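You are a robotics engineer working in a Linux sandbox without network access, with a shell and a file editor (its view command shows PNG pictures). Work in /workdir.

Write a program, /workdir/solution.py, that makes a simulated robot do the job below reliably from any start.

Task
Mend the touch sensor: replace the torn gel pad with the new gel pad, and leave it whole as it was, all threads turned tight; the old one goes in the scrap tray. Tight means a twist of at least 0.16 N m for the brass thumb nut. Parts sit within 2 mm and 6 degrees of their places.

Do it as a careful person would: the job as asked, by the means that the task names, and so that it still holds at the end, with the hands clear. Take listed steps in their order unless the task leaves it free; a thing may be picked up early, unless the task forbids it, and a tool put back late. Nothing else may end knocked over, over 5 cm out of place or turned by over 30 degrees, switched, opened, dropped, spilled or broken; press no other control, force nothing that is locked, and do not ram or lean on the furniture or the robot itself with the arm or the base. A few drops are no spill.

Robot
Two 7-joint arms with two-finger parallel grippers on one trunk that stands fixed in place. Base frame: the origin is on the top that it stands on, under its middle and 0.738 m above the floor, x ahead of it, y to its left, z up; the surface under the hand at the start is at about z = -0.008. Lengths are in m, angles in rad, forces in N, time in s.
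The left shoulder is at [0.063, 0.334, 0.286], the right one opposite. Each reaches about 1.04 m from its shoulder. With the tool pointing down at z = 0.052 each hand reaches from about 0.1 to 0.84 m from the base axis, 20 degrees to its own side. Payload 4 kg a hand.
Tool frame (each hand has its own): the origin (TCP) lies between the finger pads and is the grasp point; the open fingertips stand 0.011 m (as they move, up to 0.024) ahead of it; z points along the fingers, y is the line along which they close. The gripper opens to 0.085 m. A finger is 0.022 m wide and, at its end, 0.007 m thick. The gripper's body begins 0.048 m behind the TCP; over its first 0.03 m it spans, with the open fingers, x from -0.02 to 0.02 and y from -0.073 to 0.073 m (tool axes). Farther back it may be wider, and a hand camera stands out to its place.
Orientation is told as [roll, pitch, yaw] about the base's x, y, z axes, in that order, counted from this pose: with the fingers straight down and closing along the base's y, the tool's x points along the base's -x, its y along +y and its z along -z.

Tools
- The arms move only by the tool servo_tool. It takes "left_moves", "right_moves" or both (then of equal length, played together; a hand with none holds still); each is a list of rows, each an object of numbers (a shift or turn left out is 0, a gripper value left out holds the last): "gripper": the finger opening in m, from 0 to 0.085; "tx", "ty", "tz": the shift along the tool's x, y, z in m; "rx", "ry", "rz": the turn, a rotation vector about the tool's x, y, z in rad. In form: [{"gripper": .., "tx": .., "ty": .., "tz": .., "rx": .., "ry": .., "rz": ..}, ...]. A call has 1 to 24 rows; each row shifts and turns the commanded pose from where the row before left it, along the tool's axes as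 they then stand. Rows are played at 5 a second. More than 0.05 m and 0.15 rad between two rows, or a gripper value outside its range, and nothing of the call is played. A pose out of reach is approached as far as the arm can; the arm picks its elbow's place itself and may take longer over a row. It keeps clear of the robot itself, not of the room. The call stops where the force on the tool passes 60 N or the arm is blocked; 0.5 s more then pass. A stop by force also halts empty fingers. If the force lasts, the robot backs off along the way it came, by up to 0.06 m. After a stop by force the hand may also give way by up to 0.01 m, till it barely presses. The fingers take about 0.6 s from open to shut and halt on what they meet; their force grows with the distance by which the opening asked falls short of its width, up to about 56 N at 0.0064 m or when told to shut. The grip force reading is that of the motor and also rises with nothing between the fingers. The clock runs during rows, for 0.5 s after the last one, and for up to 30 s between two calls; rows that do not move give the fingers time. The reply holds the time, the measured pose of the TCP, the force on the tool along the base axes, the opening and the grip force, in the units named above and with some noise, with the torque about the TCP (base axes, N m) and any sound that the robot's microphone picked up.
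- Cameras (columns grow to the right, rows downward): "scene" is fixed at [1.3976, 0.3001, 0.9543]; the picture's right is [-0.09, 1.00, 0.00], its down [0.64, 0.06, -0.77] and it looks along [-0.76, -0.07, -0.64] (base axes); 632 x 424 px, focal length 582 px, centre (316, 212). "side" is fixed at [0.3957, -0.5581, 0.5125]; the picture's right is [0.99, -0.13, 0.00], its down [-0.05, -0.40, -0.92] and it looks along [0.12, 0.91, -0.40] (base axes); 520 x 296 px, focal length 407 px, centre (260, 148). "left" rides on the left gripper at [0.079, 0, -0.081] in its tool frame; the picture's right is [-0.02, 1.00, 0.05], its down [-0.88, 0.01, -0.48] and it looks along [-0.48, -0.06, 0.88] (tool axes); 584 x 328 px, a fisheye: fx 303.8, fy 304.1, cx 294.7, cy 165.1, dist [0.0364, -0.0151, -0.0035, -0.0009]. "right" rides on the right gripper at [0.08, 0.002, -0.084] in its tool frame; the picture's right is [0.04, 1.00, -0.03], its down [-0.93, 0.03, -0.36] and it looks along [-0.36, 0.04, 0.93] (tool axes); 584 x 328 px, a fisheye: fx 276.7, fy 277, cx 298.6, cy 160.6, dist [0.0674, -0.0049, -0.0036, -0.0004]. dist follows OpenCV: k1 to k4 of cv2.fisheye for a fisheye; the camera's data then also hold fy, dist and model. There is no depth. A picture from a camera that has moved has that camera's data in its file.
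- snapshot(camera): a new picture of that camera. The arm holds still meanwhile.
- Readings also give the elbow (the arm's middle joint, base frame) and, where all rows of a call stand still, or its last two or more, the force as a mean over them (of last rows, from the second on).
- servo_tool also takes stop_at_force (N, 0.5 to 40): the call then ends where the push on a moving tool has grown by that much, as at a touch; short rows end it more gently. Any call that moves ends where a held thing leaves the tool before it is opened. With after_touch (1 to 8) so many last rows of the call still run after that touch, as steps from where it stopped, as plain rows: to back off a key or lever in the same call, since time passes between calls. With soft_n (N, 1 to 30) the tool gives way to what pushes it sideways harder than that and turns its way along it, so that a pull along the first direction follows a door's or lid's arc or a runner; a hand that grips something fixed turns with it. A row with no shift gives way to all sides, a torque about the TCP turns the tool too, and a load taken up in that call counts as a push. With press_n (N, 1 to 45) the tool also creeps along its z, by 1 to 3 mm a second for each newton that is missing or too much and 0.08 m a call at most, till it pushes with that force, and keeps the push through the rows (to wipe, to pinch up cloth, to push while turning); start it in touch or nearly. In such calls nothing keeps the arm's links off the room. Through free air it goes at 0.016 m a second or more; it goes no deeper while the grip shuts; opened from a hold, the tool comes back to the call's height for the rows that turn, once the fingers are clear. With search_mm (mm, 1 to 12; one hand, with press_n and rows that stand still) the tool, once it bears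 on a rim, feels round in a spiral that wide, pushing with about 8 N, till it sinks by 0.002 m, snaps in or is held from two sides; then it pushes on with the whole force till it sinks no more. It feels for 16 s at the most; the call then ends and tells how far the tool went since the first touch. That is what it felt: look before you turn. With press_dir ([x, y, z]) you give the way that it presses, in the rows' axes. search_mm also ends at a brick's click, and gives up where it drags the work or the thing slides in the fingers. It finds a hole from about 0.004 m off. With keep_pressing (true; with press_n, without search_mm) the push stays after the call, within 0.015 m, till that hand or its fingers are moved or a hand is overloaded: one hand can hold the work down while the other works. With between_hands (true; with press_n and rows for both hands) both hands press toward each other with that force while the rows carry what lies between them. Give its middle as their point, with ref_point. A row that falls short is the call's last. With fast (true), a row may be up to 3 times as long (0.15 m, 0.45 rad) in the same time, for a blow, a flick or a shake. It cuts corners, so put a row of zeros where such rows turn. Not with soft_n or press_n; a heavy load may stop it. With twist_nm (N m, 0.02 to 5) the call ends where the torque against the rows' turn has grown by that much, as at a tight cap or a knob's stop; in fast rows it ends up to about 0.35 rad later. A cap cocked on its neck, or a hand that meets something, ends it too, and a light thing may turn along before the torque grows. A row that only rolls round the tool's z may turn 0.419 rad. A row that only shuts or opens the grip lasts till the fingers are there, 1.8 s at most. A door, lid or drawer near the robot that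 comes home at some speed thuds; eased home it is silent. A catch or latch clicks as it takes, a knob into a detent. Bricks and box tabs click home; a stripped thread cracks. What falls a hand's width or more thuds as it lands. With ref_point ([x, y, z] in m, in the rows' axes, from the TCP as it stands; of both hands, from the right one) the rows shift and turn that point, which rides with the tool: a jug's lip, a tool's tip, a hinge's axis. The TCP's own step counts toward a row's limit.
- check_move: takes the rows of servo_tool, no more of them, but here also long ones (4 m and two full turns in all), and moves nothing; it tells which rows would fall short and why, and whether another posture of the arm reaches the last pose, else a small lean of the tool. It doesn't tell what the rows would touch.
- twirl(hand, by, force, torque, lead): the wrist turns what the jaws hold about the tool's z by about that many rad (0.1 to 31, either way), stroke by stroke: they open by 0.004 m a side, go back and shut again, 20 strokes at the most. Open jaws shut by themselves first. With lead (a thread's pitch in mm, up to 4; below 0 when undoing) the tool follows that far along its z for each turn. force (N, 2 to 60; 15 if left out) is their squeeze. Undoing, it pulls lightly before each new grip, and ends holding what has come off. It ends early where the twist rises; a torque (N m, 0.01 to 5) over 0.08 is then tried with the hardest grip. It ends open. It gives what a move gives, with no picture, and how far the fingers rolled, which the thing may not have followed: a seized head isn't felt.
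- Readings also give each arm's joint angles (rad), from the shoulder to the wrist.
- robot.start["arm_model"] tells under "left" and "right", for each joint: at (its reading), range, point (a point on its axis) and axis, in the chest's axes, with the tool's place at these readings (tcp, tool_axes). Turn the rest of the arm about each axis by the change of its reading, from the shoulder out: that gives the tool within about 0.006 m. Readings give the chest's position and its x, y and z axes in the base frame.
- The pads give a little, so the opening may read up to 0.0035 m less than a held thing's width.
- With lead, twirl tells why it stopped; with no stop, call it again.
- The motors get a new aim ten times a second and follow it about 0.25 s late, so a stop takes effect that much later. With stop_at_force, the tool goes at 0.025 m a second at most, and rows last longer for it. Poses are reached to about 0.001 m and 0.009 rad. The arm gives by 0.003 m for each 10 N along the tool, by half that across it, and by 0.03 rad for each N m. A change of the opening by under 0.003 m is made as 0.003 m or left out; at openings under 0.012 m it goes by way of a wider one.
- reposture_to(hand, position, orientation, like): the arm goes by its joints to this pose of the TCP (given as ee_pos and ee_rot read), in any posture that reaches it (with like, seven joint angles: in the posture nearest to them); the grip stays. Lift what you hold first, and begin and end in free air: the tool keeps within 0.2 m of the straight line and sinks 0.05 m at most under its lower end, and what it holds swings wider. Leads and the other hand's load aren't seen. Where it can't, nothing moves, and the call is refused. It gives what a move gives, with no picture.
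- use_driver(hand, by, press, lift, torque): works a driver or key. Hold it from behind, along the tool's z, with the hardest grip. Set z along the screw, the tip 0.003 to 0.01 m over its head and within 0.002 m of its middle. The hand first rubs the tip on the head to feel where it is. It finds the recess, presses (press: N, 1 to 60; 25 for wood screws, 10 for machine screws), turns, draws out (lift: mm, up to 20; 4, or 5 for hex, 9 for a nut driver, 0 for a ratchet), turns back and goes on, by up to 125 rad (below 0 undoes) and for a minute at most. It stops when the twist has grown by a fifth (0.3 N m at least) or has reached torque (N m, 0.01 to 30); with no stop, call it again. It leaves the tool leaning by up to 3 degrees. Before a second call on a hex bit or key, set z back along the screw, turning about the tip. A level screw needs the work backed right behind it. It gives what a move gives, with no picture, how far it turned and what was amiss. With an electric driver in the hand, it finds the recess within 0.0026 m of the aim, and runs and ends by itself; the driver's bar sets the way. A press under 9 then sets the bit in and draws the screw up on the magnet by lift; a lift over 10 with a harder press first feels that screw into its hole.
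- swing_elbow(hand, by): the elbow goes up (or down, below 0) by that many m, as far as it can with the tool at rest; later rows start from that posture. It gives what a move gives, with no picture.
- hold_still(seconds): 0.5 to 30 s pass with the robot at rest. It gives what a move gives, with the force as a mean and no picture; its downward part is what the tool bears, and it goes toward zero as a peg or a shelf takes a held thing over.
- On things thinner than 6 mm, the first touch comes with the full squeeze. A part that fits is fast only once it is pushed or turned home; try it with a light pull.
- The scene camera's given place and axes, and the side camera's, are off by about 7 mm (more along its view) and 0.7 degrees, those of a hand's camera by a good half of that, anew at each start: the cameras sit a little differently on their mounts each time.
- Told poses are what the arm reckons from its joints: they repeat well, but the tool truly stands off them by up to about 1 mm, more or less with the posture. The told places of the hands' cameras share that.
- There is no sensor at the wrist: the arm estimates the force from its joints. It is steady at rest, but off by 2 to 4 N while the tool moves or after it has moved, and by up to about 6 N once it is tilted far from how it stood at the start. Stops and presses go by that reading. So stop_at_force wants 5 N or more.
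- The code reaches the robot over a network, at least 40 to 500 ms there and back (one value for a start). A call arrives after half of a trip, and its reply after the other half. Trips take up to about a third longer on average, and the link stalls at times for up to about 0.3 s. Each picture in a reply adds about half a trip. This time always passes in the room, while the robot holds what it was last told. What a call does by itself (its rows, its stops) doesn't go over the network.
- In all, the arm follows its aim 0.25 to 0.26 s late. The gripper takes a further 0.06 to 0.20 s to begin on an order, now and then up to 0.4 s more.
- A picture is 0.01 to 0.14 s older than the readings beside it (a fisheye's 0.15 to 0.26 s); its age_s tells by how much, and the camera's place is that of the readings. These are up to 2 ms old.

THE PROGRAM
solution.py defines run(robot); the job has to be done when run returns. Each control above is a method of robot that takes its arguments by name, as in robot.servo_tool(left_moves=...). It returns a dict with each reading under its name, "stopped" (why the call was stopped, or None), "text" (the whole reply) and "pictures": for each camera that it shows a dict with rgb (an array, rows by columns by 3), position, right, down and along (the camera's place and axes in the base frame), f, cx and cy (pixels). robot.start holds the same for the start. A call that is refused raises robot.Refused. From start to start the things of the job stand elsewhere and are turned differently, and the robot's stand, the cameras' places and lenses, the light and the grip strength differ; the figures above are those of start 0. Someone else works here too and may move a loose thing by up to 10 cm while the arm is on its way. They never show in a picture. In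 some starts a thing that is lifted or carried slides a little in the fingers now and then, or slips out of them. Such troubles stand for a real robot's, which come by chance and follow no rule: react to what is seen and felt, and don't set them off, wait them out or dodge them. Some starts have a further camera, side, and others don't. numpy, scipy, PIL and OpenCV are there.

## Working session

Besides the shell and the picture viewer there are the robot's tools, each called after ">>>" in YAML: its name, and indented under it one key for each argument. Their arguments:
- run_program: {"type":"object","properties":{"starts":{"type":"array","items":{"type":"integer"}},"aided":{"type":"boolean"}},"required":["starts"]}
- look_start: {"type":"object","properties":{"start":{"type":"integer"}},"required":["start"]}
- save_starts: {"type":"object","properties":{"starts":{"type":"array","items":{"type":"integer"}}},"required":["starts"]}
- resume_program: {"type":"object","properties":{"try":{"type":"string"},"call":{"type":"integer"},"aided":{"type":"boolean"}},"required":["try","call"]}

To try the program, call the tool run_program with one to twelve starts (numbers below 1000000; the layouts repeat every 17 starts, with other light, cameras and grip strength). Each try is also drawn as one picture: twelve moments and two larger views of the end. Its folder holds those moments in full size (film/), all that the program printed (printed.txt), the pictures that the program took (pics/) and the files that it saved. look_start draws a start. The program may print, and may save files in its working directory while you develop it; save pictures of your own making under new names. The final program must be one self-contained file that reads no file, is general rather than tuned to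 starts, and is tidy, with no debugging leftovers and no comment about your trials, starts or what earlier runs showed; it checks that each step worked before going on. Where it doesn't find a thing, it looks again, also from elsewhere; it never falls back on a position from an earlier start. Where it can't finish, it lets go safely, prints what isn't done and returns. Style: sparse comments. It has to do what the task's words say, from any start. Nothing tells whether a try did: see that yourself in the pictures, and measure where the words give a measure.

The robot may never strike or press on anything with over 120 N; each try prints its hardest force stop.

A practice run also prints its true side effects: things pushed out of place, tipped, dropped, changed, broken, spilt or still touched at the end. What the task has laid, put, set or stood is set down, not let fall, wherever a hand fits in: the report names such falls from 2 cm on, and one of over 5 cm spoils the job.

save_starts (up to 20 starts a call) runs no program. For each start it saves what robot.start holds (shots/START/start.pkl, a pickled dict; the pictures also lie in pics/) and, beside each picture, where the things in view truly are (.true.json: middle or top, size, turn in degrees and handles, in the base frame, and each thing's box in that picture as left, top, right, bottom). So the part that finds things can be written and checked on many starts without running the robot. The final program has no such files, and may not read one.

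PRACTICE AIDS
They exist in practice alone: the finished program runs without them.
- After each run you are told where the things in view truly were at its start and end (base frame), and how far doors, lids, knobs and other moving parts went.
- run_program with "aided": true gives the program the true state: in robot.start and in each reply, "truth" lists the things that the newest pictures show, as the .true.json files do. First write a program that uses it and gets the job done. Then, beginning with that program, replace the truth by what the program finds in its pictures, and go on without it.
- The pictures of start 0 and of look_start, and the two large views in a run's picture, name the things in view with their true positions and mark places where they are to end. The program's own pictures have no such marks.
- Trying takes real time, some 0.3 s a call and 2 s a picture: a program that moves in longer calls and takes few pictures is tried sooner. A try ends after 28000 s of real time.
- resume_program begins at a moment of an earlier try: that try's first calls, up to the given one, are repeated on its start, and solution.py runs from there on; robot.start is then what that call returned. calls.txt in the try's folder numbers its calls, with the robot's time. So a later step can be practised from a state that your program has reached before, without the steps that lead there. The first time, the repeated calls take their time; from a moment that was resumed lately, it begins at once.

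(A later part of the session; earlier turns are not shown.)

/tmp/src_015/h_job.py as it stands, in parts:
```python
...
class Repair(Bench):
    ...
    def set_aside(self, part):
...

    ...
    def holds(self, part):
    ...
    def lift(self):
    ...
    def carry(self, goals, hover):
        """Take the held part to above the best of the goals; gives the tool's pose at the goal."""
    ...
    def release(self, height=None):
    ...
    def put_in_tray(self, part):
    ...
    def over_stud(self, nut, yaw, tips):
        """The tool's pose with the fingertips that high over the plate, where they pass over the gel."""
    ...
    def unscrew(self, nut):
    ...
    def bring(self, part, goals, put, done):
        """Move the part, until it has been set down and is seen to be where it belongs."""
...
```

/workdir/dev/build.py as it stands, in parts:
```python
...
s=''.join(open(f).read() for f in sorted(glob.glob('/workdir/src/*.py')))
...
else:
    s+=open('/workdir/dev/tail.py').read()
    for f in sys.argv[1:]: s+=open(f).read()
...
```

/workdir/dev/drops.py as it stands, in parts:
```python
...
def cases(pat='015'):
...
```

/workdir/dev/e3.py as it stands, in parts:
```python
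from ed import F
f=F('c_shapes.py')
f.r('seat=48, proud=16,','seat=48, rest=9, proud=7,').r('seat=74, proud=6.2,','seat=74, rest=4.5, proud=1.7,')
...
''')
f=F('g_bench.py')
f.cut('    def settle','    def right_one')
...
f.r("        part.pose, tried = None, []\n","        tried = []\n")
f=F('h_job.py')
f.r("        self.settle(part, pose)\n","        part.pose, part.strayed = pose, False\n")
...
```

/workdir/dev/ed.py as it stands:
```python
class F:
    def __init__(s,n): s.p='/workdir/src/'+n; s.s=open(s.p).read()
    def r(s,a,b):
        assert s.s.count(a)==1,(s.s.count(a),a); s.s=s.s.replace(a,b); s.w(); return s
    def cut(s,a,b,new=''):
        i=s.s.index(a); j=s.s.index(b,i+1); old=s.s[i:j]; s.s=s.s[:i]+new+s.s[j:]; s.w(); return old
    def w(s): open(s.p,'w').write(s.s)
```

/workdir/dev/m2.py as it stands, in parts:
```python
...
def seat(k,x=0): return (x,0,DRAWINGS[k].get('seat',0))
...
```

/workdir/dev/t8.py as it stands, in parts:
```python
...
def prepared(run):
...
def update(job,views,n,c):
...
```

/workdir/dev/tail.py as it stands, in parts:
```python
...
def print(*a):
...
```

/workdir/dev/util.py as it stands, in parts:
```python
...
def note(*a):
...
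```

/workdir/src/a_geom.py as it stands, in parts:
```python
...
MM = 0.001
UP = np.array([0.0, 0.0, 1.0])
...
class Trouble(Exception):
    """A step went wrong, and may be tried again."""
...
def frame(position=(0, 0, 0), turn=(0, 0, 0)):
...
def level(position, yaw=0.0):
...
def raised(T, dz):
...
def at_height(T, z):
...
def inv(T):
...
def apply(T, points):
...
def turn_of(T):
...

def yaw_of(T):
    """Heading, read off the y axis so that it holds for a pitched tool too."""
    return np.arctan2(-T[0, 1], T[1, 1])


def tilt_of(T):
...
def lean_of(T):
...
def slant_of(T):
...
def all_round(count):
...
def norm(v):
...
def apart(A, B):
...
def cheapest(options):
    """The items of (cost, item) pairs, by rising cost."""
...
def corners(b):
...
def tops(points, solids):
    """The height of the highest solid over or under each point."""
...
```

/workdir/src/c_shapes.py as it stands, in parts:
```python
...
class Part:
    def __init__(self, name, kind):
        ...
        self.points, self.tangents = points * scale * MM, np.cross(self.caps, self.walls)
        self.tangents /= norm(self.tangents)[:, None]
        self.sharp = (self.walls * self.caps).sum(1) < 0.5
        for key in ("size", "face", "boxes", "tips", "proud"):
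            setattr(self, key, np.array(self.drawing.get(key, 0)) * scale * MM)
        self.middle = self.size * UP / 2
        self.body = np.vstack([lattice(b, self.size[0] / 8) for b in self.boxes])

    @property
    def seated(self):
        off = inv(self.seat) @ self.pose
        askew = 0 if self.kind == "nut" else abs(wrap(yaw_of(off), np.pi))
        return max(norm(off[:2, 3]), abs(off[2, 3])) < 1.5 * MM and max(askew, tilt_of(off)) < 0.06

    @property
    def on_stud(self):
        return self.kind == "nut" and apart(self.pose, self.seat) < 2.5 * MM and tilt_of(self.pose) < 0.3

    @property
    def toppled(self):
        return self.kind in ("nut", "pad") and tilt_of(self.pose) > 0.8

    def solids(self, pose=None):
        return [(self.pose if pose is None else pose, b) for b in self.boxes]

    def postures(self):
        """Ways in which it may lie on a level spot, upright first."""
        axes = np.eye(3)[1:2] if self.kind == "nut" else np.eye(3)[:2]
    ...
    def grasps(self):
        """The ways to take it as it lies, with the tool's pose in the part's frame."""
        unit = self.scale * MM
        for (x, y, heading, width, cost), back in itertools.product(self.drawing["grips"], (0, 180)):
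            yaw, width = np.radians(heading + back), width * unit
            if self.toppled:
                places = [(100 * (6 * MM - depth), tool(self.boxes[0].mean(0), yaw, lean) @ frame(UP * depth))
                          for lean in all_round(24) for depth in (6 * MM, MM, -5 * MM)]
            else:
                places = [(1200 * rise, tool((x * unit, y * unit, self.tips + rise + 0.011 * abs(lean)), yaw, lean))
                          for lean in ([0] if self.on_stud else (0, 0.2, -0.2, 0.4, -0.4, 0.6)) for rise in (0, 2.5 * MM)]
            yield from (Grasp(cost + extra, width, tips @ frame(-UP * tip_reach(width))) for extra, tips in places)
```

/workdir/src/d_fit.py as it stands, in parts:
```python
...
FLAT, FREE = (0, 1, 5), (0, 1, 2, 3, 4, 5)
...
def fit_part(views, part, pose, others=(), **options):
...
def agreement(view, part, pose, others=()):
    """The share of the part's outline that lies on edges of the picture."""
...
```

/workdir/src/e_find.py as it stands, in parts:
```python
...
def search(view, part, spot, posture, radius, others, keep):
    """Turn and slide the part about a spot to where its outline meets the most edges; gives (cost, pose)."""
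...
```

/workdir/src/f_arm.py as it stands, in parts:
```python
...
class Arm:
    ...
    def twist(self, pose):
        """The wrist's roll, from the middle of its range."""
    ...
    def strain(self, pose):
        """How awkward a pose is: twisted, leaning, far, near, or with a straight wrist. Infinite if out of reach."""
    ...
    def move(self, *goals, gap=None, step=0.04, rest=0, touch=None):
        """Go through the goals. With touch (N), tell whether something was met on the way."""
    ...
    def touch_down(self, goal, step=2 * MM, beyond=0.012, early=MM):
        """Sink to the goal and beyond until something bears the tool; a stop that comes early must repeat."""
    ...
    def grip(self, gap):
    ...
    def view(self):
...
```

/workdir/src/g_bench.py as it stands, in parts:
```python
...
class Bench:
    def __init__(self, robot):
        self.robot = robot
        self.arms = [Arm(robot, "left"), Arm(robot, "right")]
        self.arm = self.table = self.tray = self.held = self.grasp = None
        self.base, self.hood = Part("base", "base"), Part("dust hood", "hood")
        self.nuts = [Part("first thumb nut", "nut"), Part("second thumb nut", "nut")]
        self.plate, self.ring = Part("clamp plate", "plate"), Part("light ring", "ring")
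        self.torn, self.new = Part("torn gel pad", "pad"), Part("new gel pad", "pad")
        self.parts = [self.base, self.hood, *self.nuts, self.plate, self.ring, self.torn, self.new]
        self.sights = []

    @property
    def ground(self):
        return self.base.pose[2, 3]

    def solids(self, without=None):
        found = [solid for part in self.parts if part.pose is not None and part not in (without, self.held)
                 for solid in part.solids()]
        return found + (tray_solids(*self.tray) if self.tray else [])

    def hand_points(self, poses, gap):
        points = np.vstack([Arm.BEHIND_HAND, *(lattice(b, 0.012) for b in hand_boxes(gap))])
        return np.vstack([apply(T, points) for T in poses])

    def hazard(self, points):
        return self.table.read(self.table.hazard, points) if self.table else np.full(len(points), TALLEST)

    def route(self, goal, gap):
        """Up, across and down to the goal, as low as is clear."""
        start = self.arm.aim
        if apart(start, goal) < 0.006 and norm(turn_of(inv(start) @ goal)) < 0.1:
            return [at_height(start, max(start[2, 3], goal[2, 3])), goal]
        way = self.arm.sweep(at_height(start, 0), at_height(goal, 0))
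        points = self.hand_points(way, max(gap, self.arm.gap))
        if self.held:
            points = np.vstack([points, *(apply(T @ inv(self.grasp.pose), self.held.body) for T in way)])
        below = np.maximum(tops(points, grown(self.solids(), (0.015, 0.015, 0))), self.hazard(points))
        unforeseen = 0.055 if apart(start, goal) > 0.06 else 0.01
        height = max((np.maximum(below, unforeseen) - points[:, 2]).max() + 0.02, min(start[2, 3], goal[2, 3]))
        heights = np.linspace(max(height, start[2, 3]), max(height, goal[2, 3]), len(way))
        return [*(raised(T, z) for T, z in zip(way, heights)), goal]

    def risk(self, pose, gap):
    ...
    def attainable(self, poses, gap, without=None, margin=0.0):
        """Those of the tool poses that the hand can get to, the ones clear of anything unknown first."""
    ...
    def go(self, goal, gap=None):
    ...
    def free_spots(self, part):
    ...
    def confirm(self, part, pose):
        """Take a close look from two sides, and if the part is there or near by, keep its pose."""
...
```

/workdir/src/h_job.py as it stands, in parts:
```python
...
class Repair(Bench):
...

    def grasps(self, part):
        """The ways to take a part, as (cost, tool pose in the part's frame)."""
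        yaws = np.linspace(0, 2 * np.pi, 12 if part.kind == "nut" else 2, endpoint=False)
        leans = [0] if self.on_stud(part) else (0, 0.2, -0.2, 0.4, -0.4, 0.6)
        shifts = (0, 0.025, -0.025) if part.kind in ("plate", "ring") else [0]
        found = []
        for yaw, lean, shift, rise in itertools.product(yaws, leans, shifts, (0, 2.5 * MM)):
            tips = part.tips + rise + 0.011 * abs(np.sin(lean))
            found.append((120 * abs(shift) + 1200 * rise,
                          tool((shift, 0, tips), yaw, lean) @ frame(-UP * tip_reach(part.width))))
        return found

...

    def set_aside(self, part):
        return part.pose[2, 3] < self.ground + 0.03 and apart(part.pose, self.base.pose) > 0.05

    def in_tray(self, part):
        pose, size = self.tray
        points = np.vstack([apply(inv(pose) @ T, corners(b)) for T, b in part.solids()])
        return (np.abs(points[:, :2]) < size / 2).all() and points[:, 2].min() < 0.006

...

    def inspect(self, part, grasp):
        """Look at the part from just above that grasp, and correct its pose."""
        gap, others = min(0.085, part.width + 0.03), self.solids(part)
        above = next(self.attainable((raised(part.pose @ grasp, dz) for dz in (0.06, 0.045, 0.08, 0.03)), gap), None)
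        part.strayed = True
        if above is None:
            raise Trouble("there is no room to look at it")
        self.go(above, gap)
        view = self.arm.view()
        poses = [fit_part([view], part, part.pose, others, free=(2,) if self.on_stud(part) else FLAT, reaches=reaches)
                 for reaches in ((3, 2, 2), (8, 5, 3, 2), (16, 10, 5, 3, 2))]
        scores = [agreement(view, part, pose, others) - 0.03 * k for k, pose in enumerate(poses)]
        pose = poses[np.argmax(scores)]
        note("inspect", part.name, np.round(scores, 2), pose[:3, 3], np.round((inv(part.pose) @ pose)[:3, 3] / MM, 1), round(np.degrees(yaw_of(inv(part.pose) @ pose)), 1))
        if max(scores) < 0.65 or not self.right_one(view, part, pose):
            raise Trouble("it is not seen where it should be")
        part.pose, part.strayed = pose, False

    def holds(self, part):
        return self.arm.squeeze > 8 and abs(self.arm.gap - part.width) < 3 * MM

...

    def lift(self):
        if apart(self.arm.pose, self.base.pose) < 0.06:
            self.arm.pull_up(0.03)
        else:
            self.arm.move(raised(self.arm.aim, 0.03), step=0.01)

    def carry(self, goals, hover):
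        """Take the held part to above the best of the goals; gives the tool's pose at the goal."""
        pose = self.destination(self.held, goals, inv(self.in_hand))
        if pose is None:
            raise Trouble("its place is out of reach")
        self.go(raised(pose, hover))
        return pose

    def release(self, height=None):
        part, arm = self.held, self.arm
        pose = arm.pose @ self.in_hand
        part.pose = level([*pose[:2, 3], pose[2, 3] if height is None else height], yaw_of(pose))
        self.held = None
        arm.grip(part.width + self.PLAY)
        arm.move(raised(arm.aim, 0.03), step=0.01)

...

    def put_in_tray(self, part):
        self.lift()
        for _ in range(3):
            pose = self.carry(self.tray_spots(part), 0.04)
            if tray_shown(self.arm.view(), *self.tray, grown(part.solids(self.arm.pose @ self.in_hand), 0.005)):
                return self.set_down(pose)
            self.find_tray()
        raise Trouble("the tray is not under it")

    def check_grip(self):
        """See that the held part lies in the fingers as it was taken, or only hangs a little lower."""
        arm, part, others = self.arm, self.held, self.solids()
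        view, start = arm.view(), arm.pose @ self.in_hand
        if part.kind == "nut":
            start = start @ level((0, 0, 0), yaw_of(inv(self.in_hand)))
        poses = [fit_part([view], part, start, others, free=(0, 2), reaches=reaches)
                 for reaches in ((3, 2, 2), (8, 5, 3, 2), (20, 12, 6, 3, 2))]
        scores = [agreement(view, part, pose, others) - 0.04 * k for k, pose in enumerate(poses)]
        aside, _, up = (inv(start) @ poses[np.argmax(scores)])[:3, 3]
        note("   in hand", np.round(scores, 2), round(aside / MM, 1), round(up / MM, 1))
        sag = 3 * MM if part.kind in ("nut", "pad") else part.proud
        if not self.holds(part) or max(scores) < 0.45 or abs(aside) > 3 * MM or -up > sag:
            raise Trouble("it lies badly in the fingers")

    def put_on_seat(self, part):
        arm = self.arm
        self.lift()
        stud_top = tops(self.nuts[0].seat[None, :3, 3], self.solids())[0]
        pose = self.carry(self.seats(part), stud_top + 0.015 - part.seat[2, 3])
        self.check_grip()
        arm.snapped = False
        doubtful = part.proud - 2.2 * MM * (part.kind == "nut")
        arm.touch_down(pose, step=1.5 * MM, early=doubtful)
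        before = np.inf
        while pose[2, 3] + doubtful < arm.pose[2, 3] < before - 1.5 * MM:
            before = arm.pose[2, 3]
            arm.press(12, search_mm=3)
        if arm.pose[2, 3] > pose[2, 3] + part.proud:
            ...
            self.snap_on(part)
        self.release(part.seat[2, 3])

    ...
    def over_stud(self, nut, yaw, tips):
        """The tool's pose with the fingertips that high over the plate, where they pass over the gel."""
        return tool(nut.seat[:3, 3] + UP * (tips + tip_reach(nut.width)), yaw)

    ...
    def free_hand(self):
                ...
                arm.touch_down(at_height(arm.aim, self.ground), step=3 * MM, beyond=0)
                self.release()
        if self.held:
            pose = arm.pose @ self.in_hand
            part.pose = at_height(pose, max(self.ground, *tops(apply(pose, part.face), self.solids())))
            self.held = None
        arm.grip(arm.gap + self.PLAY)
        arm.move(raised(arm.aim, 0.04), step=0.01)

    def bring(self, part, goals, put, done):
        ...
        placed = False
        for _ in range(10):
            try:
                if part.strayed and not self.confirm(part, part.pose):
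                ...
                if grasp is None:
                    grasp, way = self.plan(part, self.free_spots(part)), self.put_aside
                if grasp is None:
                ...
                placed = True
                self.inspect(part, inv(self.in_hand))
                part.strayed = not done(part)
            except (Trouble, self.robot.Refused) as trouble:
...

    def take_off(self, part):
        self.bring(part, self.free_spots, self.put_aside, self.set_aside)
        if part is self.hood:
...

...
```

```bash
cd /workdir; cat dev/tail.py dev/drop1.py dev/drop2.py dev/lint.py; cat dev/t8.py; cat dev/util.py; ls; ls runs 2>/dev/null | head -100
```

```text
# ---- development harness
import time as _time, pickle as _pickle, traceback as _tb, builtins as _bi
np.set_printoptions(precision=4, suppress=True, linewidth=250)
_T0 = _time.time(); _LIMIT = 3300; _LOG = []; _REC = [None]
def note(*a):
    if len(a) == 1 and not isinstance(a[0], str):
        if not a[0]: return
        a = a[0]
    r = _REC[0]
    _LOG.append((f"[{r.n:3d} {r.t:6.1f}] " if r else "") + " ".join(("%.4f" % x if isinstance(x, float) else str(x)) for x in a).replace("\n", " | ").replace("np.float64", "").replace("array", ""))
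def print(*a):
    note("!!", *a); _bi.print(*a)
def dump(job, views):
    g = job.table.grid; acc = np.zeros((*g.shape[:2], 3)); n = np.zeros(g.shape[:2])
    for v in views:
        s = v.sees(g); acc += colours_at(v, v.project(g)) * s[..., None]; n += s
    im = acc / np.maximum(n, 1)[..., None]; im[job.table.mask, 2] += 80
    cv2.imwrite("table.png", np.uint8(np.clip(im, 0, 255))[::-1, :, ::-1])
class _Rec:
    def __init__(s, robot):
        s.r, s.n, s.t, s.calls = robot, 0, 0.0, []
        s.start, s.Refused = robot.start, robot.Refused
        s.keep("start", {}, robot.start)
    def keep(s, name, k, d):
        d = dict(d); d["pictures"] = {c: {**{a: b for a, b in p.items() if a != "rgb"}, "png": cv2.imencode(".png", np.asarray(p["rgb"], np.uint8))[1].tobytes()} for c, p in (d.get("pictures") or {}).items()}
        s.calls.append((name, k, d))
    def __getattr__(s, name):
        def call(**k):
            if _time.time() - _T0 > _LIMIT: raise RuntimeError("out of time")
            d = getattr(s.r, name)(**k); s.n += 1; s.t = d.get("t", s.t); s.keep(name, k, d)
            if "heard" in d.get("text", ""): note("   HEARD", d["text"].split("heard")[-1][:40])
            return d
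        return call
_run = run
def run(robot):
    r = _REC[0] = _Rec(robot)
    try: _run(r)
    except Exception: print(_tb.format_exc()[-900:])
    _bi.print("wall", round(_time.time() - _T0))
    open("log.txt", "w").write("\n".join(_LOG) + "\n"); _pickle.dump(r.calls, open("rec.pkl", "wb"))


# ---- dev only: drop each part once on its way, and take pictures of where it lands
class _Drop:
    def __init__(s, r):
        s.r, s.start, s.Refused, s.armed = r, r.start, r.Refused, False
        s.rng = np.random.default_rng(int(np.asarray(r.start["pictures"]["scene"]["rgb"]).sum()))
    def __getattr__(s, name):
        return getattr(s.r, name)
    def servo_tool(s, **k):
        key = next(a for a in k if "moves" in a); rows = k[key]
        side = np.cumsum([np.hypot(r.get("tx", 0), r.get("ty", 0)) for r in rows])
        if not s.armed or side[-1] < 0.03 or s.job.held is None:
            return s.r.servo_tool(**k)
        if s.at > side[-1]:
            s.at -= side[-1]
            if len(rows) > 14: return s.r.servo_tool(**k)
            s.at = side[-1] * s.rng.uniform(0.3, 1)
        i = int(np.searchsorted(side, s.at)); w = float(s.job.held.width)
        rows = [dict(r) for r in rows[:i + 3]]; rows[i]["gripper"] = w + 0.008
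        s.armed = False; note("DROP at row", i, round(float(side[i]), 3))
        s.r.servo_tool(**{key: rows})
        d = dict(s.r.servo_tool(**{key: [{"gripper": w - 0.011}]})); d["stopped"] = "the held thing left the tool (test)"
        return d
    def arm(s):
        s.armed, s.at = True, s.rng.uniform(0.0, 0.15)
def _run(robot):
    d = _Drop(robot); job = d.job = Repair(d)
    job.survey(); job.take_off(job.hood)
    known = []
    for part in [*job.nuts, job.plate, job.ring, job.torn, job.new, job.hood]:
        note("=== drop", part.name)
        goals, put = (job.seats, job.put_on_seat) if part in (job.new, job.hood) else (job.free_spots, job.put_aside)
        try:
            if part in (job.new, job.hood) and not job.confirm(part, part.pose): job.find(part, part.pose[:3, 3])
            grasp = job.plan(part, goals(part)); job.inspect(part, grasp); job.pick(part, grasp); d.arm(); put(part); continue
        except (Trouble, Lost, TypeError, ValueError) as e:
            print(e); job.free_hand()
        name = "brass thumb nut" if part.kind == "nut" else part.name
        def seen():
            return [t for t in robot.calls[-1][2].get("truth") or [] if t["name"] == name and "centre" in t
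                    and not any(norm(np.subtract(t["centre"], k)) < 0.004 for k in known)
                    and not (part is job.nuts[0] and norm(np.subtract(t["centre"][:2], job.nuts[1].seat[:2, 3])) < 0.003)]
        found = None
        for v in itertools.chain(job.looks(part.pose[:3, 3], 0.3, 0, 1.2), job.looks(part.pose[:3, 3], 0.45, -1.2)):
            found = (seen() or [found])[0]
        if not found:
            robot.snapshot(camera="scene"); found = (seen() or [None])[0]
        print("LANDED", part.name, part.pose[:3, 3], found and (found["centre"], found["yaw"], found["tilt"], round(found["centre"][2] - job.ground, 3), apply(inv(job.base.pose), found["centre"])[:2]))
        if found:
            c = np.array(found["centre"]); known.append(c)
            part.pose = level(c - part.size * UP / 2, np.radians(found["yaw"]))
            list(job.looks(c, 0.2, (-0.7, 0.05), (0.7, 0.05), (1.9, 0.05)))
import ast,builtins,sys,symtable,re
src=open('/workdir/solution.py').read(); t=ast.parse(src)
top=symtable.symtable(src,'s','exec'); g={s.get_name() for s in top.get_symbols() if s.is_assigned() or s.is_imported() or s.is_namespace()}
def walk(tb):
    for s in tb.get_symbols():
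        if s.is_global() and s.is_referenced() and s.get_name() not in g and not hasattr(builtins,s.get_name()): print('undefined',s.get_name(),tb.get_name())
    for c in tb.get_children(): walk(c)
walk(top)
defs={n.name for n in ast.walk(t) if isinstance(n,(ast.FunctionDef,ast.ClassDef))}
stores={n.attr for n in ast.walk(t) if isinstance(n,ast.Attribute) and isinstance(n.ctx,ast.Store)}|{n.id for n in ast.walk(t) if isinstance(n,ast.Name) and isinstance(n.ctx,ast.Store)}
for n in ast.walk(t):
    if isinstance(n,ast.Attribute) and isinstance(n.value,ast.Name) and n.value.id in('self','arm','part','job','nut') and n.attr not in defs|stores|{'size','face','boxes','width','tips','rest','proud'}: print('attr?',n.value.id,n.attr,n.lineno)
for d in defs|g:
    if len(re.findall(r'\b'+d+r'\b',src))<2 and not d.startswith('_'): print('unused',d)
# offline: sightings + confirm on the recorded drops
from drops import *
def prepared(run):
    job,views,T=recorded(run); L=open(f'/workdir/runs/{run}/log.txt').read().split('\n')
    l=[x for x in L if '] sensor' in x][-1]; v=[float(x) for x in re.findall(r'-?\d+\.\d*(?:e-?\d+)?',l.split('sensor')[1])]
    job.arm.fix[:]=frame(v[5:8],v[8:11]); job.set_sensor(level(v[:3],np.radians(v[3])),v[4])
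    n0=int([x for x in L if '=== bring' in x][0][1:4]); ns=sorted(views); sv=[views[n] for n in ns[:3]+[n for n in ns if n<=n0][-2:]]
    QUIET[0]=True; job.spot_tray(sv); QUIET[0]=False
    t=T['new gel pad']; job.new.pose=level([*t['centre'][:2],job.ground],np.radians(t['yaw']))
    job.table=Table(sv,job.base.pose,job.solids()); return job,views
def update(job,views,n,c):
    by={p.name:p for p in job.parts}; part=by[c['name']]; nuts=[]
    for m in sorted(views):
        if m>n+8: break
        for t in views[m].truth:
            p=by.get(t['name'])
            if t['name']=='brass thumb nut' and m>=n-12:
                if norm(np.subtract(t['centre'],c['c']))>0.01 and all(norm(np.subtract(t['centre'],x))>0.01 for x in nuts): nuts.append(t['centre'])
            elif p:
                p.pose=level(np.array(t['centre'])-p.middle,np.radians(t['yaw']))
                if norm((p.pose-p.seat)[:3,3])<0.003: p.pose=p.seat
    for p,x in zip([p for p in job.nuts if p is not part],nuts+[[2,2,0]]*2):
        p.pose=level(np.array(x)-p.middle)
    part.pose=level(c['guess']); return part
if __name__=='__main__':
    last=None; ims=[]
    for c in cases():
        if not(re.search(sys.argv[1],c['name']) and eval(sys.argv[2])) or c['c'][2]<-0.1: continue
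        if c['run']!=last: job,views=prepared(c['run']); last=c['run']
        part=update(job,views,c['n'],c); far=[views[n] for n in sorted(views) if n<=c['n']][-3:]; near=[views[n] for n in sorted(views) if n>c['n']][:2]
        QUIET[0]=len(sys.argv)<5; t0=time.time(); ranks=[]; start=None
        for v in far:
            S=job.sightings(v,part,c['guess']); r=[k for k,T in enumerate(S) if norm((apply(T,part.middle)-c['c'])[:2])<0.02]
            ranks.append(r[0] if r else None)
            if r: start=S[r[0]]; break
        t1=time.time(); job.looks=lambda *a:near
        ok=job.confirm(part,start if start is not None else level(c['c']-part.middle)); e=apply(part.pose,part.middle)-c['c']
        print(c['run'][-3:],c['name'],c['tilt'],'ranks',ranks,'confirm',ok,np.round(e/MM,1),round(np.degrees(tilt_of(part.pose))),[round(float(agreement(v,part,part.pose,job.solids(part))),2) for v in near],'%.0f+%.0fs'%(t1-t0,time.time()-t1),flush=True)
        dt=abs(np.degrees(tilt_of(part.pose))-c['tilt'])
        if not ok or norm(e)>0.004 or min(dt,abs(180-c['tilt']-np.degrees(tilt_of(part.pose))) if part.kind in('plate','ring') else 999)>10:
            if not ok: part.pose=level(c['c']-part.middle)
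            ims+=[cv2.resize(draw(v,[(part,part.pose,job.solids(part))],3,300 if part.size[0]<0.06 else 750),(300,300)) for v in near]
    if ims: tile(ims,6,sys.argv[3])
import json,glob,sys,os,pickle,time
import numpy as np
from PIL import Image
np.set_printoptions(precision=4,suppress=True,linewidth=200)
for f in sorted(glob.glob('/workdir/src/*.py')): exec(compile(open(f).read(),f,'exec'))
def loadpic(f):
    p=json.load(open(f[:-4]+'.json')); p['rgb']=np.array(Image.open(f).convert('RGB')); return p
def tile(ims,n,out='/tmp/a.png'):
    h=max(i.shape[0] for i in ims); w=max(i.shape[1] for i in ims)
    W=np.zeros((h*((len(ims)+n-1)//n),w*n,3),np.uint8)
    for k,i in enumerate(ims):
        if i.ndim==2: i=np.dstack([i]*3)
        W[h*(k//n):h*(k//n)+i.shape[0],w*(k%n):w*(k%n)+i.shape[1]]=np.clip(i,0,255)
    Image.fromarray(W).save(out)
def draw(view,items,zoom=2,crop=None):
    im=cv2.resize(view.rgb.astype(np.uint8),None,fx=zoom,fy=zoom,interpolation=cv2.INTER_CUBIC); allp=[]
    for part,pose,others in items:
        i,px,n=outline(view,part,pose,others); allp.append(px)
        for p in px: cv2.circle(im,tuple(np.round(((p+0.5)*zoom-0.5)*16).astype(int)),12,(255,0,255),-1,cv2.LINE_AA,4)
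    if crop:
        c=(view.project(items[0][1][:3,3])*zoom).astype(int)
        x=int(np.clip(c[0]-crop//2,0,im.shape[1]-crop)); y=int(np.clip(c[1]-crop//2,0,max(0,im.shape[0]-crop))); im=im[y:y+crop,x:x+crop]
    return im
class FakeArm:
    def __init__(s,start,hand):
        s.fix=np.eye(4); s.gap=0.085
        T=frame(start[hand+'_ee_pos'],Rotation.from_euler('xyz',start[hand+'_ee_rot']).as_rotvec())@FINGERS_DOWN
        s.mount=inv(T)@View(start['pictures'][hand]).told
    def view(s,f,gap=0.085):
        p=loadpic(f); s.pose=View(p).told@inv(s.mount); s.gap=gap; v=View(p,s); v.tool=s.pose; return v
def truth(s):
    T={}
    for f in glob.glob(f'/workdir/shots/{s%17}/pics/*.true.json'):
        for t in json.load(open(f))['things']:
            if 'centre' in t: T[t['name']]=t
    return T

QUIET=[False]
def note(*a):
    if len(a)==1 and not isinstance(a[0],str):
        if not a[0]: return
        a=a[0]
    if not QUIET[0]: print(" ".join(("%.4f"%x if isinstance(x,float) else str(x)) for x in a).replace("np.float64","").replace("array","").replace("\n"," | "))
def dump(*a): pass
class End(Exception): pass
def unpack(d):
    d=dict(d); d['pictures']={c:{**p,'rgb':cv2.imdecode(np.frombuffer(p['png'],np.uint8),1)} for c,p in d['pictures'].items()}; return d
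class Replay:
    class Refused(Exception): pass
    def __init__(s,run,stop=10**9):
        s.calls=pickle.load(open(f'/workdir/runs/{run}/rec.pkl','rb')); s.start=unpack(s.calls[0][2]); s.n=0; s.stop=stop
    def __getattr__(s,name):
        def call(**k):
            s.n+=1
            if s.n>=len(s.calls) or s.n>s.stop or s.calls[s.n][0]!=name: raise End(f'{s.n} {name}')
            return unpack(s.calls[s.n][2])
        return call
def recorded(run):
    """job (nothing done yet), {call: view}, truth"""
    r=Replay(run); job=Repair(r); views={}; T={}
    for n,(name,k,d) in enumerate(r.calls):
        for t in d.get('truth') or []:
            if 'centre' in t: T.setdefault(t['name'],t)
        if name=='snapshot' and k['camera'] in('left','right'):
            job.arm=job.arms[k['camera']=='right']; v=views[n]=View(unpack(d)['pictures'][k['camera']],job.arm); v.tool=job.arm.pose; v.gap=job.arm.gap; v.truth=[t for t in d.get('truth') or [] if 'centre' in t]
        elif 'left_ee_pos' in d:
            for a in job.arms: a.read(d)
    return job,views,T
def replay(run,stop=10**9,quiet=True):
    """re-run the present program on a recording; gives the job"""
    jobs=[]; old=Repair.__init__
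    def init(s,r): old(s,r); jobs.append(s)
    Repair.__init__=init; QUIET[0]=quiet
    try: globals()['run'](Replay(run,stop))
    except End as e: print('replay ended',e)
    Repair.__init__=old; QUIET[0]=False
    return jobs[0]
dev
pics
runs
shots
solution.py
src
start0
002_start1
003_start1
004_start1
005_start15
005_start2
007_start1
008_start0
008_start11
008_start2
009_start0
009_start10
009_start11
009_start12
009_start15
009_start16
009_start2
009_start3
009_start4
009_start7
009_start8
009_start9
010_start1
010_start11
010_start15
010_start2
010_start3
010_start9
011_start15
012_start0
012_start1
012_start10
012_start11
012_start2
012_start3
012_start4
012_start5
012_start6
012_start7
012_start8
012_start9
013_start9
014_start1
015_start107
015_start108
015_start109
015_start110
015_start111
015_start112
015_start113
015_start114
015_start115
015_start116
015_start117
015_start118
```

```bash
cd /workdir; cat > /tmp/e.py <<'EOF'
import sys; sys.path.insert(0,'/workdir/dev')
from ed import F
j=F('h_job.py')
j.cut('    def grasps(self, part):','    def set_aside(self, part):','''    def __init__(self, robot):
        super().__init__(robot)
        self.failed_grasps = []

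    def tool_poses(self, goals, grasp):
        """The tool's (cost, pose) for each (cost, pose) of a part in that grasp."""
        return [(cost + self.arm.strain(goal @ grasp.pose), goal @ grasp.pose) for cost, goal in goals]

    def destination(self, part, goals, grasp):
        return next(self.attainable(cheapest(self.tool_poses(goals, grasp)), grasp.width + self.PLAY, part), None)

    def plan(self, part, goals):
        """A grasp that serves both where the part lies and at one of the goals, or None."""
        options = []
        for grasp in part.grasps():
            pose = part.pose @ grasp.pose
            cost = grasp.cost + self.arm.strain(pose)
            if goals and np.isfinite(cost):
                cost += min(there for there, _ in self.tool_poses(goals, grasp))
                cost += 20 * np.ceil(self.risk(pose, grasp.width + self.PLAY) / 0.015)
                cost += 4 * sum(apart(pose, T) < 0.012 and turn_between(pose, T) < 0.3 for T in self.failed_grasps)
                options += [(cost, grasp)] * int(np.isfinite(cost))
        here = (g for g in cheapest(options) if self.destination(part, [(0, part.pose)], g) is not None)
        return next((g for g in itertools.islice(here, 40) if self.destination(part, goals, g) is not None), None)

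    # ------------------------------------------------------------ goals

    def laid(self, part, spots, tilt_cost):
        """A toppled part comes only as near to upright as the wrist can turn it in one go."""
        if not part.toppled:
            return spots
        return [(cost + tilt_cost * tilt_of(posture), spot @ posture @ level((0, 0, 0), turn))
                for posture in part.postures() for turn in all_round(2) for cost, spot in spots]

    def table_spots(self, part):
        return self.laid(part, self.free_spots(part), 8)

    def tray_spots(self, part):
        pose, size = self.tray
        return self.laid(part, [(20 * abs(x), pose @ level((x, 0, 0), yaw))
                                for x in (0, -size[0] / 6, size[0] / 6) for yaw in all_round(12)], 0)

    def seats(self, part):
        """None for a part that lies askew: it is laid flat first."""
        as_it_was = part.kind not in ("nut", "pad")
        return [(2.5 * turn * as_it_was, part.seat @ level((0, 0, 0), turn))
                for turn in all_round(12 if part.kind == "nut" else 2) if part.flat]

''')
j.r('''        return part.pose[2, 3] < self.ground + 0.03 and apart''','''        return part.flat and part.pose[2, 3] < self.ground + 0.03 and apart''')
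j.r('''        points = np.vstack([apply(inv(pose) @ T, corners(b)) for T, b in part.solids()])
''','''        points = apply(inv(pose) @ part.pose, part.body)
''')
j.cut('    def inspect(self, part, grasp):','        part.strayed = True\n        if above','''    @property
    def carried(self):
        return self.arm.pose @ inv(self.grasp.pose)

    def inspect(self, part, grasp):
        """Look at a part that lies flat from just above that grasp, and correct its pose."""
        if not part.flat:
            return
        gap, others = min(0.085, grasp.width + 0.03), self.solids(part)
        stations = (raised(part.pose @ grasp.pose, dz) for dz in (0.06, 0.045, 0.08, 0.03))
        above = next(self.attainable(stations, gap), None)
''')
j.r('''        poses = [fit_part([view], part, part.pose, others, free=(2,) if self.on_stud(part) else FLAT, reaches=reaches)''','''        poses = [fit_part([view], part, part.pose, others, free=(2,) if part.on_stud else FLAT, reaches=reaches)''')
j.cut('    def holds(self, part):','    def lift(self):','''    def holds(self, grasp):
        return self.arm.squeeze > 8 and abs(self.arm.gap - grasp.width) < 3 * MM

    def pick(self, part, grasp):
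        arm, screwed, pose = self.arm, part.on_stud, part.pose @ grasp.pose
        if screwed:
            pose = self.over_stud(part, yaw_of(pose), 5.5 * MM)
        along_pads = UP - pose[2, 1] * pose[:3, 1]
        self.go(frame(0.04 * along_pads) @ pose, grasp.width + self.PLAY)
        part.strayed, part.fastened = True, False
        self.failed_grasps.append(pose)
        if arm.touch_down(pose, step=5 * MM, beyond=0) and arm.pose[2, 3] > pose[2, 3] + 2 * MM:
            raise Trouble("something is in the fingers' way")
        if screwed:
            self.unscrew(part)
        arm.grip(grasp.width - 0.011)
        note("   grip", arm.gap, arm.squeeze, grasp.width, np.round((inv(pose) @ arm.pose)[:3, 3] / MM, 1), "twist", round(arm.twist(pose), 2), round(lean_of(pose), 2), round(slant_of(pose), 2), np.round(grasp.pose[:3, 3] / MM))
        if not self.holds(grasp):
            raise Trouble("the fingers missed it")
        self.failed_grasps.clear()
        in_hand = inv(grasp.pose)
        if not screwed:
            in_hand[[0, 2], 3] = (inv(arm.pose) @ part.pose)[[0, 2], 3]
        self.held, self.grasp = part, grasp._replace(pose=inv(in_hand))

''')
j.r('goals, inv(self.in_hand))','goals, self.grasp)')
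j.cut('    def release(self, height=None):','    def put_in_tray(self, part):','''    def release(self, pose):
        """Let go of the part, which has come to rest with the tool near that pose."""
        part, arm, self.held = self.held, self.arm, None
        part.pose = pose @ inv(self.grasp.pose)
        part.pose[:2, 3] = self.carried[:2, 3]
        arm.grip(self.grasp.width + self.PLAY)
        arm.move(raised(arm.aim, 0.03), step=0.01)

    def set_down(self, pose):
        if not self.arm.touch_down(pose):
            raise Trouble("nothing bears it there")
        self.release(pose)

    def put_aside(self, part):
        self.lift()
        self.set_down(self.carry(self.table_spots(part), 0.025))

''')
j.r('part.solids(self.arm.pose @ self.in_hand)','part.solids(self.carried)')
j.r('''        view, start = arm.view(), arm.pose @ self.in_hand
''','''        view, start = arm.view(), self.carried
''')
j.r('yaw_of(inv(self.in_hand))','yaw_of(self.grasp.pose)')
j.r('if not self.holds(part) or','if not self.holds(self.grasp) or')
j.r('self.release(part.seat[2, 3])','self.release(pose)')
j.s=j.s.replace('nut.width','nut.size[0]'); j.w()
j.r('''                self.release()
        if self.held:
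            pose = arm.pose @ self.in_hand
            part.pose = at_height(pose, max(self.ground, *tops(apply(pose, part.face), self.solids())))
            self.held = None
''','''                self.release(arm.pose)
        if self.held:
            below = max(self.ground, *tops(apply(self.carried, part.face), self.solids()))
            part.pose, self.held = level([*self.carried[:2, 3], below], yaw_of(self.carried)), None
''')
j.r('self.plan(part, self.free_spots(part)), self.put_aside','self.plan(part, self.table_spots(part)), self.put_aside')
j.r('''                self.inspect(part, inv(self.in_hand))
                part.strayed = not done(part)''','''                self.inspect(part, self.grasp)
                part.strayed |= not done(part)''')
j.r('self.bring(part, self.free_spots,','self.bring(part, self.table_spots,')
j.r('for _ in range(10):\n            try:','for _ in range(14):\n            try:')
c=F('c_shapes.py')
c.r('''    @property
    def toppled(self):''','''    @property
    def flat(self):
        return tilt_of(self.pose) < 0.01

    @property
    def toppled(self):''')
c.r('''                          for lean in all_round(24) for depth in (6 * MM, MM, -5 * MM)]''','''                          for lean in all_round(24) for depth in np.linspace(6 * MM, 0.01 - self.size[0] / 3, 3)]''')
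a=F('a_geom.py')
a.r('''def yaw_of(T):''','''def turn_between(A, B):
    return norm(turn_of(inv(A) @ B))


def yaw_of(T):''')
g=F('g_bench.py')
g.r('norm(turn_of(inv(start) @ goal)) < 0.1','turn_between(start, goal) < 0.1')
EOF
python3 /tmp/e.py; grep -n "in_hand\|\.width" src/*.py; python3 dev/build.py && python3 dev/lint.py; cat dev/drops.py
```

```text
src/h_job.py:16:        return next(self.attainable(cheapest(self.tool_poses(goals, grasp)), grasp.width + self.PLAY, part), None)
src/h_job.py:26:                cost += 20 * np.ceil(self.risk(pose, grasp.width + self.PLAY) / 0.015)
src/h_job.py:76:        gap, others = min(0.085, grasp.width + 0.03), self.solids(part)
src/h_job.py:94:        return self.arm.squeeze > 8 and abs(self.arm.gap - grasp.width) < 3 * MM
src/h_job.py:101:        self.go(frame(0.04 * along_pads) @ pose, grasp.width + self.PLAY)
src/h_job.py:108:        arm.grip(grasp.width - 0.011)
src/h_job.py:109:        note("   grip", arm.gap, arm.squeeze, grasp.width, np.round((inv(pose) @ arm.pose)[:3, 3] / MM, 1), "twist", round(arm.twist(pose), 2), round(lean_of(pose), 2), round(slant_of(pose), 2), np.round(grasp.pose[:3, 3] / MM))
src/h_job.py:113:        in_hand = inv(grasp.pose)
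src/h_job.py:115:            in_hand[[0, 2], 3] = (inv(arm.pose) @ part.pose)[[0, 2], 3]
src/h_job.py:116:        self.held, self.grasp = part, grasp._replace(pose=inv(in_hand))
src/h_job.py:137:        arm.grip(self.grasp.width + self.PLAY)
1575 lines
from util import *
import re
def cases(pat='015'):
    out=[]
    for d in sorted(glob.glob(f'/workdir/runs/{pat}_start*')):
        run=os.path.basename(d)
        for l in open(d+'/log.txt'):
            m=re.match(r'\[ *(\d+) .*LANDED (.*?) \[(.*?)\] \(\[(.*?)\], (.*?), (\d+),',l)
            if m: out.append(dict(run=run,n=int(m[1]),name=m[2],guess=np.array(m[3].split(),float),c=np.array(eval(m[4])),yaw=float(m[5]),tilt=int(m[6])))
    return out
if __name__=='__main__':
    ims=[]; cache={}
    for c in cases():
        if re.search(sys.argv[1],c['name']) and eval(sys.argv[2]):
            if c['run'] not in cache: cache={c['run']:recorded(c['run'])}
            job,views,T=cache[c['run']]
            ns=[n for n in views if n>c['n']][:2]
            for n in ns:
                v=views[n]; p=v.project(c['c']).astype(int); r=int(sys.argv[3])
                im=cv2.getRectSubPix(v.rgb.astype(np.uint8),(2*r,2*r),tuple(map(float,p)))
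                im=cv2.resize(im,(300,300),interpolation=cv2.INTER_CUBIC); cv2.putText(im,f"{c['run'][-3:]} {c['tilt']}",(4,18),0,0.6,(0,255,255),2); ims.append(im)
    tile(ims,6)
```

```bash
cd /workdir; cat > /tmp/e.py <<'EOF'
import sys; sys.path.insert(0,'/workdir/dev')
from ed import F
j=F('h_job.py')
j.cut('    def tool_poses(self, goals, grasp):','    # ------------------------------------------------------------ goals','''    def tool_poses(self, goals, grasp):
        """The tool's (cost, pose) for each (cost, pose) of a part in that grasp, unless the table is in the way."""
        hand = self.hand_points([grasp.pose], grasp.width + self.PLAY)
        return [(cost + self.arm.strain(goal @ grasp.pose), goal @ grasp.pose) for cost, goal in goals
                if (hand @ goal[2, :3]).min() + goal[2, 3] > self.ground - MM]

    def destination(self, part, goals, grasp):
        return next(self.attainable(cheapest(self.tool_poses(goals, grasp)), grasp.width + self.PLAY, part), None)

    def plan(self, part, goals):
        """A grasp that serves both where the part lies and at one of the goals, or None."""
        options, here = [], [(0, part.pose)]
        for grasp in part.grasps():
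            for cost, pose in self.tool_poses(here, grasp):
                if np.isfinite(cost):
                    cost += grasp.cost + min((there for there, _ in self.tool_poses(goals, grasp)), default=np.inf)
                    cost += 20 * np.ceil(self.risk(pose, grasp.width + self.PLAY) / 0.015)
                    cost += 4 * sum(apart(pose, T) < 0.012 and turn_between(pose, T) < 0.3 for T in self.failed_grasps)
                if np.isfinite(cost):
                    options.append((cost, grasp))
        grasps = (grasp for grasp in cheapest(options) if self.destination(part, here, grasp) is not None)
        return next((g for g in itertools.islice(grasps, 40) if self.destination(part, goals, g) is not None), None)

''')
EOF
python3 /tmp/e.py; cat > dev/t10.py <<'EOF'
# offline: confirm + plan on the recorded drops
from t8 import *
last=None
for c in cases():
    if not(re.search(sys.argv[1],c['name']) and eval(sys.argv[2])) or c['c'][2]<-0.1: continue
    if c['run']!=last: job,views=prepared(c['run']); last=c['run']
    part=update(job,views,c['n'],c); near=[views[n] for n in sorted(views) if n>c['n']][:2]
    QUIET[0]=True; job.looks=lambda *a:near; job.arm.can_follow=lambda p:True
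    if not job.confirm(part,level(c['c']-part.middle)): print(c['run'][-3:],c['name'],c['tilt'],'not confirmed'); continue
    e=apply(part.pose,part.middle)-c['c']; out=f"{c['run'][-3:]} {c['name']} {c['tilt']} err {norm(e)/MM:.1f} sc {min(agreement(v,part,part.pose,job.solids(part)) for v in near):.2f} z {(c['c'][2]-job.ground)/MM:.0f} d {apart(part.pose,job.base.pose):.2f}"
    for k in range(3):
        t0=time.time(); goals=job.table_spots(part); g=job.plan(part,goals)
        if g is None: out+=f' | tilt {np.degrees(tilt_of(part.pose)):.0f} NO GRASP'; break
        A=part.pose@g.pose; B=job.destination(part,goals,g)
        out+=f' | tilt {np.degrees(tilt_of(part.pose)):.0f} w{g.width/MM:.0f} lean {lean_of(A):.2f} sl {slant_of(A):.2f} -> {lean_of(B):.2f} {slant_of(B):.2f} tw {job.arm.twist(B):.1f} ({time.time()-t0:.0f}s)'
        part.pose=B@inv(g.pose); out+=f' => {np.degrees(tilt_of(part.pose)):.0f}'
        if not part.toppled: break
    print(out,flush=True)
EOF
cd dev; (OMP_NUM_THREADS=1 python3 t10.py 'nut' True > /tmp/o1.txt 2>&1 &) ; OMP_NUM_THREADS=1 timeout 560 python3 t10.py 'pad' True > /tmp/o2.txt 2>&1; cat /tmp/o1.txt /tmp/o2.txt
```

```text
107 first thumb nut 90 err 0.8 sc 0.77 z 11 d 0.07 | tilt 90 NO GRASP
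107 second thumb nut 90 err 2.1 sc 0.64 z 12 d 0.24 | tilt 99 w22 lean -0.43 sl 0.10 -> -0.26 0.00 tw -0.1 (1s) => 90 | tilt 90 w22 lean -0.52 sl 0.00 -> 0.70 0.00 tw 1.7 (1s) => 20
108 second thumb nut 0 err 0.6 sc 0.92 z 7 d 0.10 | tilt 0 w20 lean 0.00 sl 0.00 -> 0.00 0.00 tw -0.0 (1s) => 0
109 first thumb nut 0 err 0.6 sc 0.92 z 17 d 0.08 | tilt 0 NO GRASP
109 second thumb nut 0 err 0.4 sc 0.94 z 85 d 0.03 | tilt 0 w23 lean 0.00 sl 0.00 -> 0.00 0.00 tw -0.4 (1s) => 0
110 first thumb nut 180 err 1.2 sc 0.88 z 8 d 0.16 | tilt 172 w21 lean 0.12 sl -0.04 -> 0.26 -0.00 tw -0.3 (2s) => 180 | tilt 180 w21 lean -0.00 sl -0.00 -> -0.00 0.00 tw -0.2 (2s) => 180 | tilt 180 w21 lean -0.00 sl 0.00 -> -0.00 0.00 tw -0.2 (2s) => 180
110 second thumb nut 180 err 1.7 sc 0.89 z 8 d 0.13 | tilt 173 w21 lean -0.13 sl 0.02 -> -0.00 0.00 tw -0.2 (2s) => 180 | tilt 180 w21 lean -0.00 sl 0.00 -> -0.00 0.00 tw -0.2 (2s) => 180 | tilt 180 w21 lean -0.00 sl 0.00 -> -0.00 0.00 tw -0.2 (2s) => 180
111 first thumb nut 90 err 2.7 sc 0.77 z 11 d 0.20 | tilt 104 NO GRASP
112 first thumb nut 90 err 1.3 sc 0.69 z 12 d 0.19 | tilt 88 w24 lean 0.81 sl 0.12 -> 0.79 0.00 tw -1.5 (1s) => 90 | tilt 90 w24 lean -0.52 sl 0.00 -> 0.70 0.00 tw -1.4 (2s) => 20
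112 second thumb nut 0 err 0.7 sc 0.86 z 87 d 0.04 | tilt 0 w24 lean 0.00 sl 0.00 -> 0.00 0.00 tw -0.3 (1s) => 0
115 first thumb nut 0 err 0.5 sc 0.89 z 8 d 0.11 | tilt 0 w24 lean 0.00 sl 0.00 -> 0.00 0.00 tw -0.2 (1s) => 0
115 second thumb nut 180 err 0.5 sc 0.85 z 8 d 0.10 | tilt 177 w24 lean -0.03 sl 0.04 -> -0.00 -0.00 tw 0.1 (2s) => 180 | tilt 180 w24 lean -0.00 sl -0.00 -> -0.00 -0.00 tw 0.1 (2s) => 180 | tilt 180 w24 lean -0.00 sl -0.00 -> -0.00 -0.00 tw 0.1 (2s) => 180
116 first thumb nut 0 err 0.4 sc 0.91 z 85 d 0.00 | tilt 0 w22 lean 0.00 sl 0.00 -> 0.00 0.00 tw -0.3 (1s) => 0
116 second thumb nut 0 err 0.8 sc 0.90 z 81 d 0.04 | tilt 0 w22 lean 0.00 sl 0.00 -> 0.00 0.00 tw -0.3 (1s) => 0
117 first thumb nut 0 err 0.8 sc 0.90 z 9 d 0.10 | tilt 0 w23 lean 0.60 sl 0.00 -> 0.60 0.00 tw 1.5 (1s) => 0
118 second thumb nut 0 err 1.7 sc 0.88 z 9 d 0.15 | tilt 0 w21 lean 0.00 sl 0.00 -> 0.00 0.00 tw -0.0 (1s) => 0
107 torn gel pad 0 err 0.7 sc 0.73 z 12 d 0.27 | tilt 0 w34 lean 0.00 sl 0.00 -> 0.00 0.00 tw -0.1 (1s) => 0
107 new gel pad 0 err 1.0 sc 0.87 z 12 d 0.11 | tilt 0 w34 lean -0.20 sl 0.00 -> -0.20 0.00 tw -0.1 (1s) => 0
108 torn gel pad 111 err 0.7 sc 0.89 z 15 d 0.23 | tilt 110 w41 lean 0.36 sl -0.01 -> -0.00 -0.00 tw 0.7 (2s) => 90 | tilt 90 w41 lean 0.52 sl -0.00 -> -0.60 -0.00 tw 1.2 (2s) => 26
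108 new gel pad 0 err 1.1 sc 0.90 z 63 d 0.01 | tilt 0 w31 lean 0.00 sl 0.00 -> 0.00 0.00 tw -0.0 (1s) => 0
110 torn gel pad 0 not confirmed
110 new gel pad 0 err 1.2 sc 0.81 z 12 d 0.20 | tilt 0 w33 lean 0.00 sl 0.00 -> 0.00 0.00 tw -0.3 (1s) => 0
111 torn gel pad 0 err 0.8 sc 0.84 z 12 d 0.20 | tilt 0 w32 lean 0.40 sl 0.00 -> 0.40 0.00 tw -2.1 (1s) => 0
111 new gel pad 0 err 3.0 sc 0.91 z 12 d 0.15 | tilt 10 w32 lean 0.08 sl 0.13 -> 0.20 0.00 tw -2.0 (1s) => 0
115 torn gel pad 0 err 2.2 sc 0.73 z 74 d 0.02 | tilt 0 w37 lean 0.00 sl 0.00 -> 0.00 0.00 tw -0.4 (1s) => 0
115 new gel pad 0 err 1.2 sc 0.79 z 13 d 0.14 | tilt 0 w37 lean 0.00 sl 0.00 -> 0.00 0.00 tw -0.4 (1s) => 0
116 torn gel pad 0 err 42.9 sc 0.59 z 65 d 0.04 | tilt 92 w34 lean 0.03 sl -0.03 -> -0.67 -0.00 tw 1.2 (2s) => 52 | tilt 52 w34 lean 0.38 sl -0.00 -> -0.52 0.00 tw 0.4 (2s) => 0
116 new gel pad 0 err 1.1 sc 0.99 z 13 d 0.21 | tilt 0 w34 lean 0.00 sl 0.00 -> 0.00 0.00 tw -0.0 (1s) => 0
117 torn gel pad 180 err 0.5 sc 0.94 z 14 d 0.14 | tilt 177 w35 lean -0.05 sl -0.03 -> 0.79 0.00 tw -2.2 (3s) => 135 | tilt 135 w35 lean -0.01 sl -0.00 -> -0.01 0.00 tw -0.1 (3s) => 135 | tilt 135 w35 lean -0.01 sl 0.00 -> -0.01 0.00 tw -0.1 (2s) => 135
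117 new gel pad 132 err 1.7 sc 0.92 z 20 d 0.11 | tilt 132 w46 lean 0.20 sl -0.00 -> -0.15 -0.00 tw 0.6 (3s) => 111 | tilt 111 w46 lean 0.11 sl -0.00 -> -0.26 -0.00 tw -0.1 (2s) => 90 | tilt 90 w46 lean -0.00 sl -0.00 -> -0.00 -0.00 tw 0.7 (2s) => 90
118 torn gel pad 90 err 1.8 sc 0.88 z 23 d 0.16 | tilt 91 w33 lean -0.27 sl -0.00 -> 0.41 0.00 tw -1.2 (2s) => 52 | tilt 52 w33 lean 0.38 sl 0.00 -> -0.52 0.00 tw 0.4 (2s) => 0
118 new gel pad 180 err 1.8 sc 0.83 z 13 d 0.08 | tilt 178 w42 lean -0.29 sl 0.01 -> 0.94 0.00 tw 1.4 (3s) => 111 | tilt 111 w42 lean -0.37 sl 0.00 -> 0.67 0.00 tw 1.3 (2s) => 52 | tilt 52 w42 lean -0.38 sl 0.00 -> 0.52 0.00 tw 1.2 (2s) => 0
```

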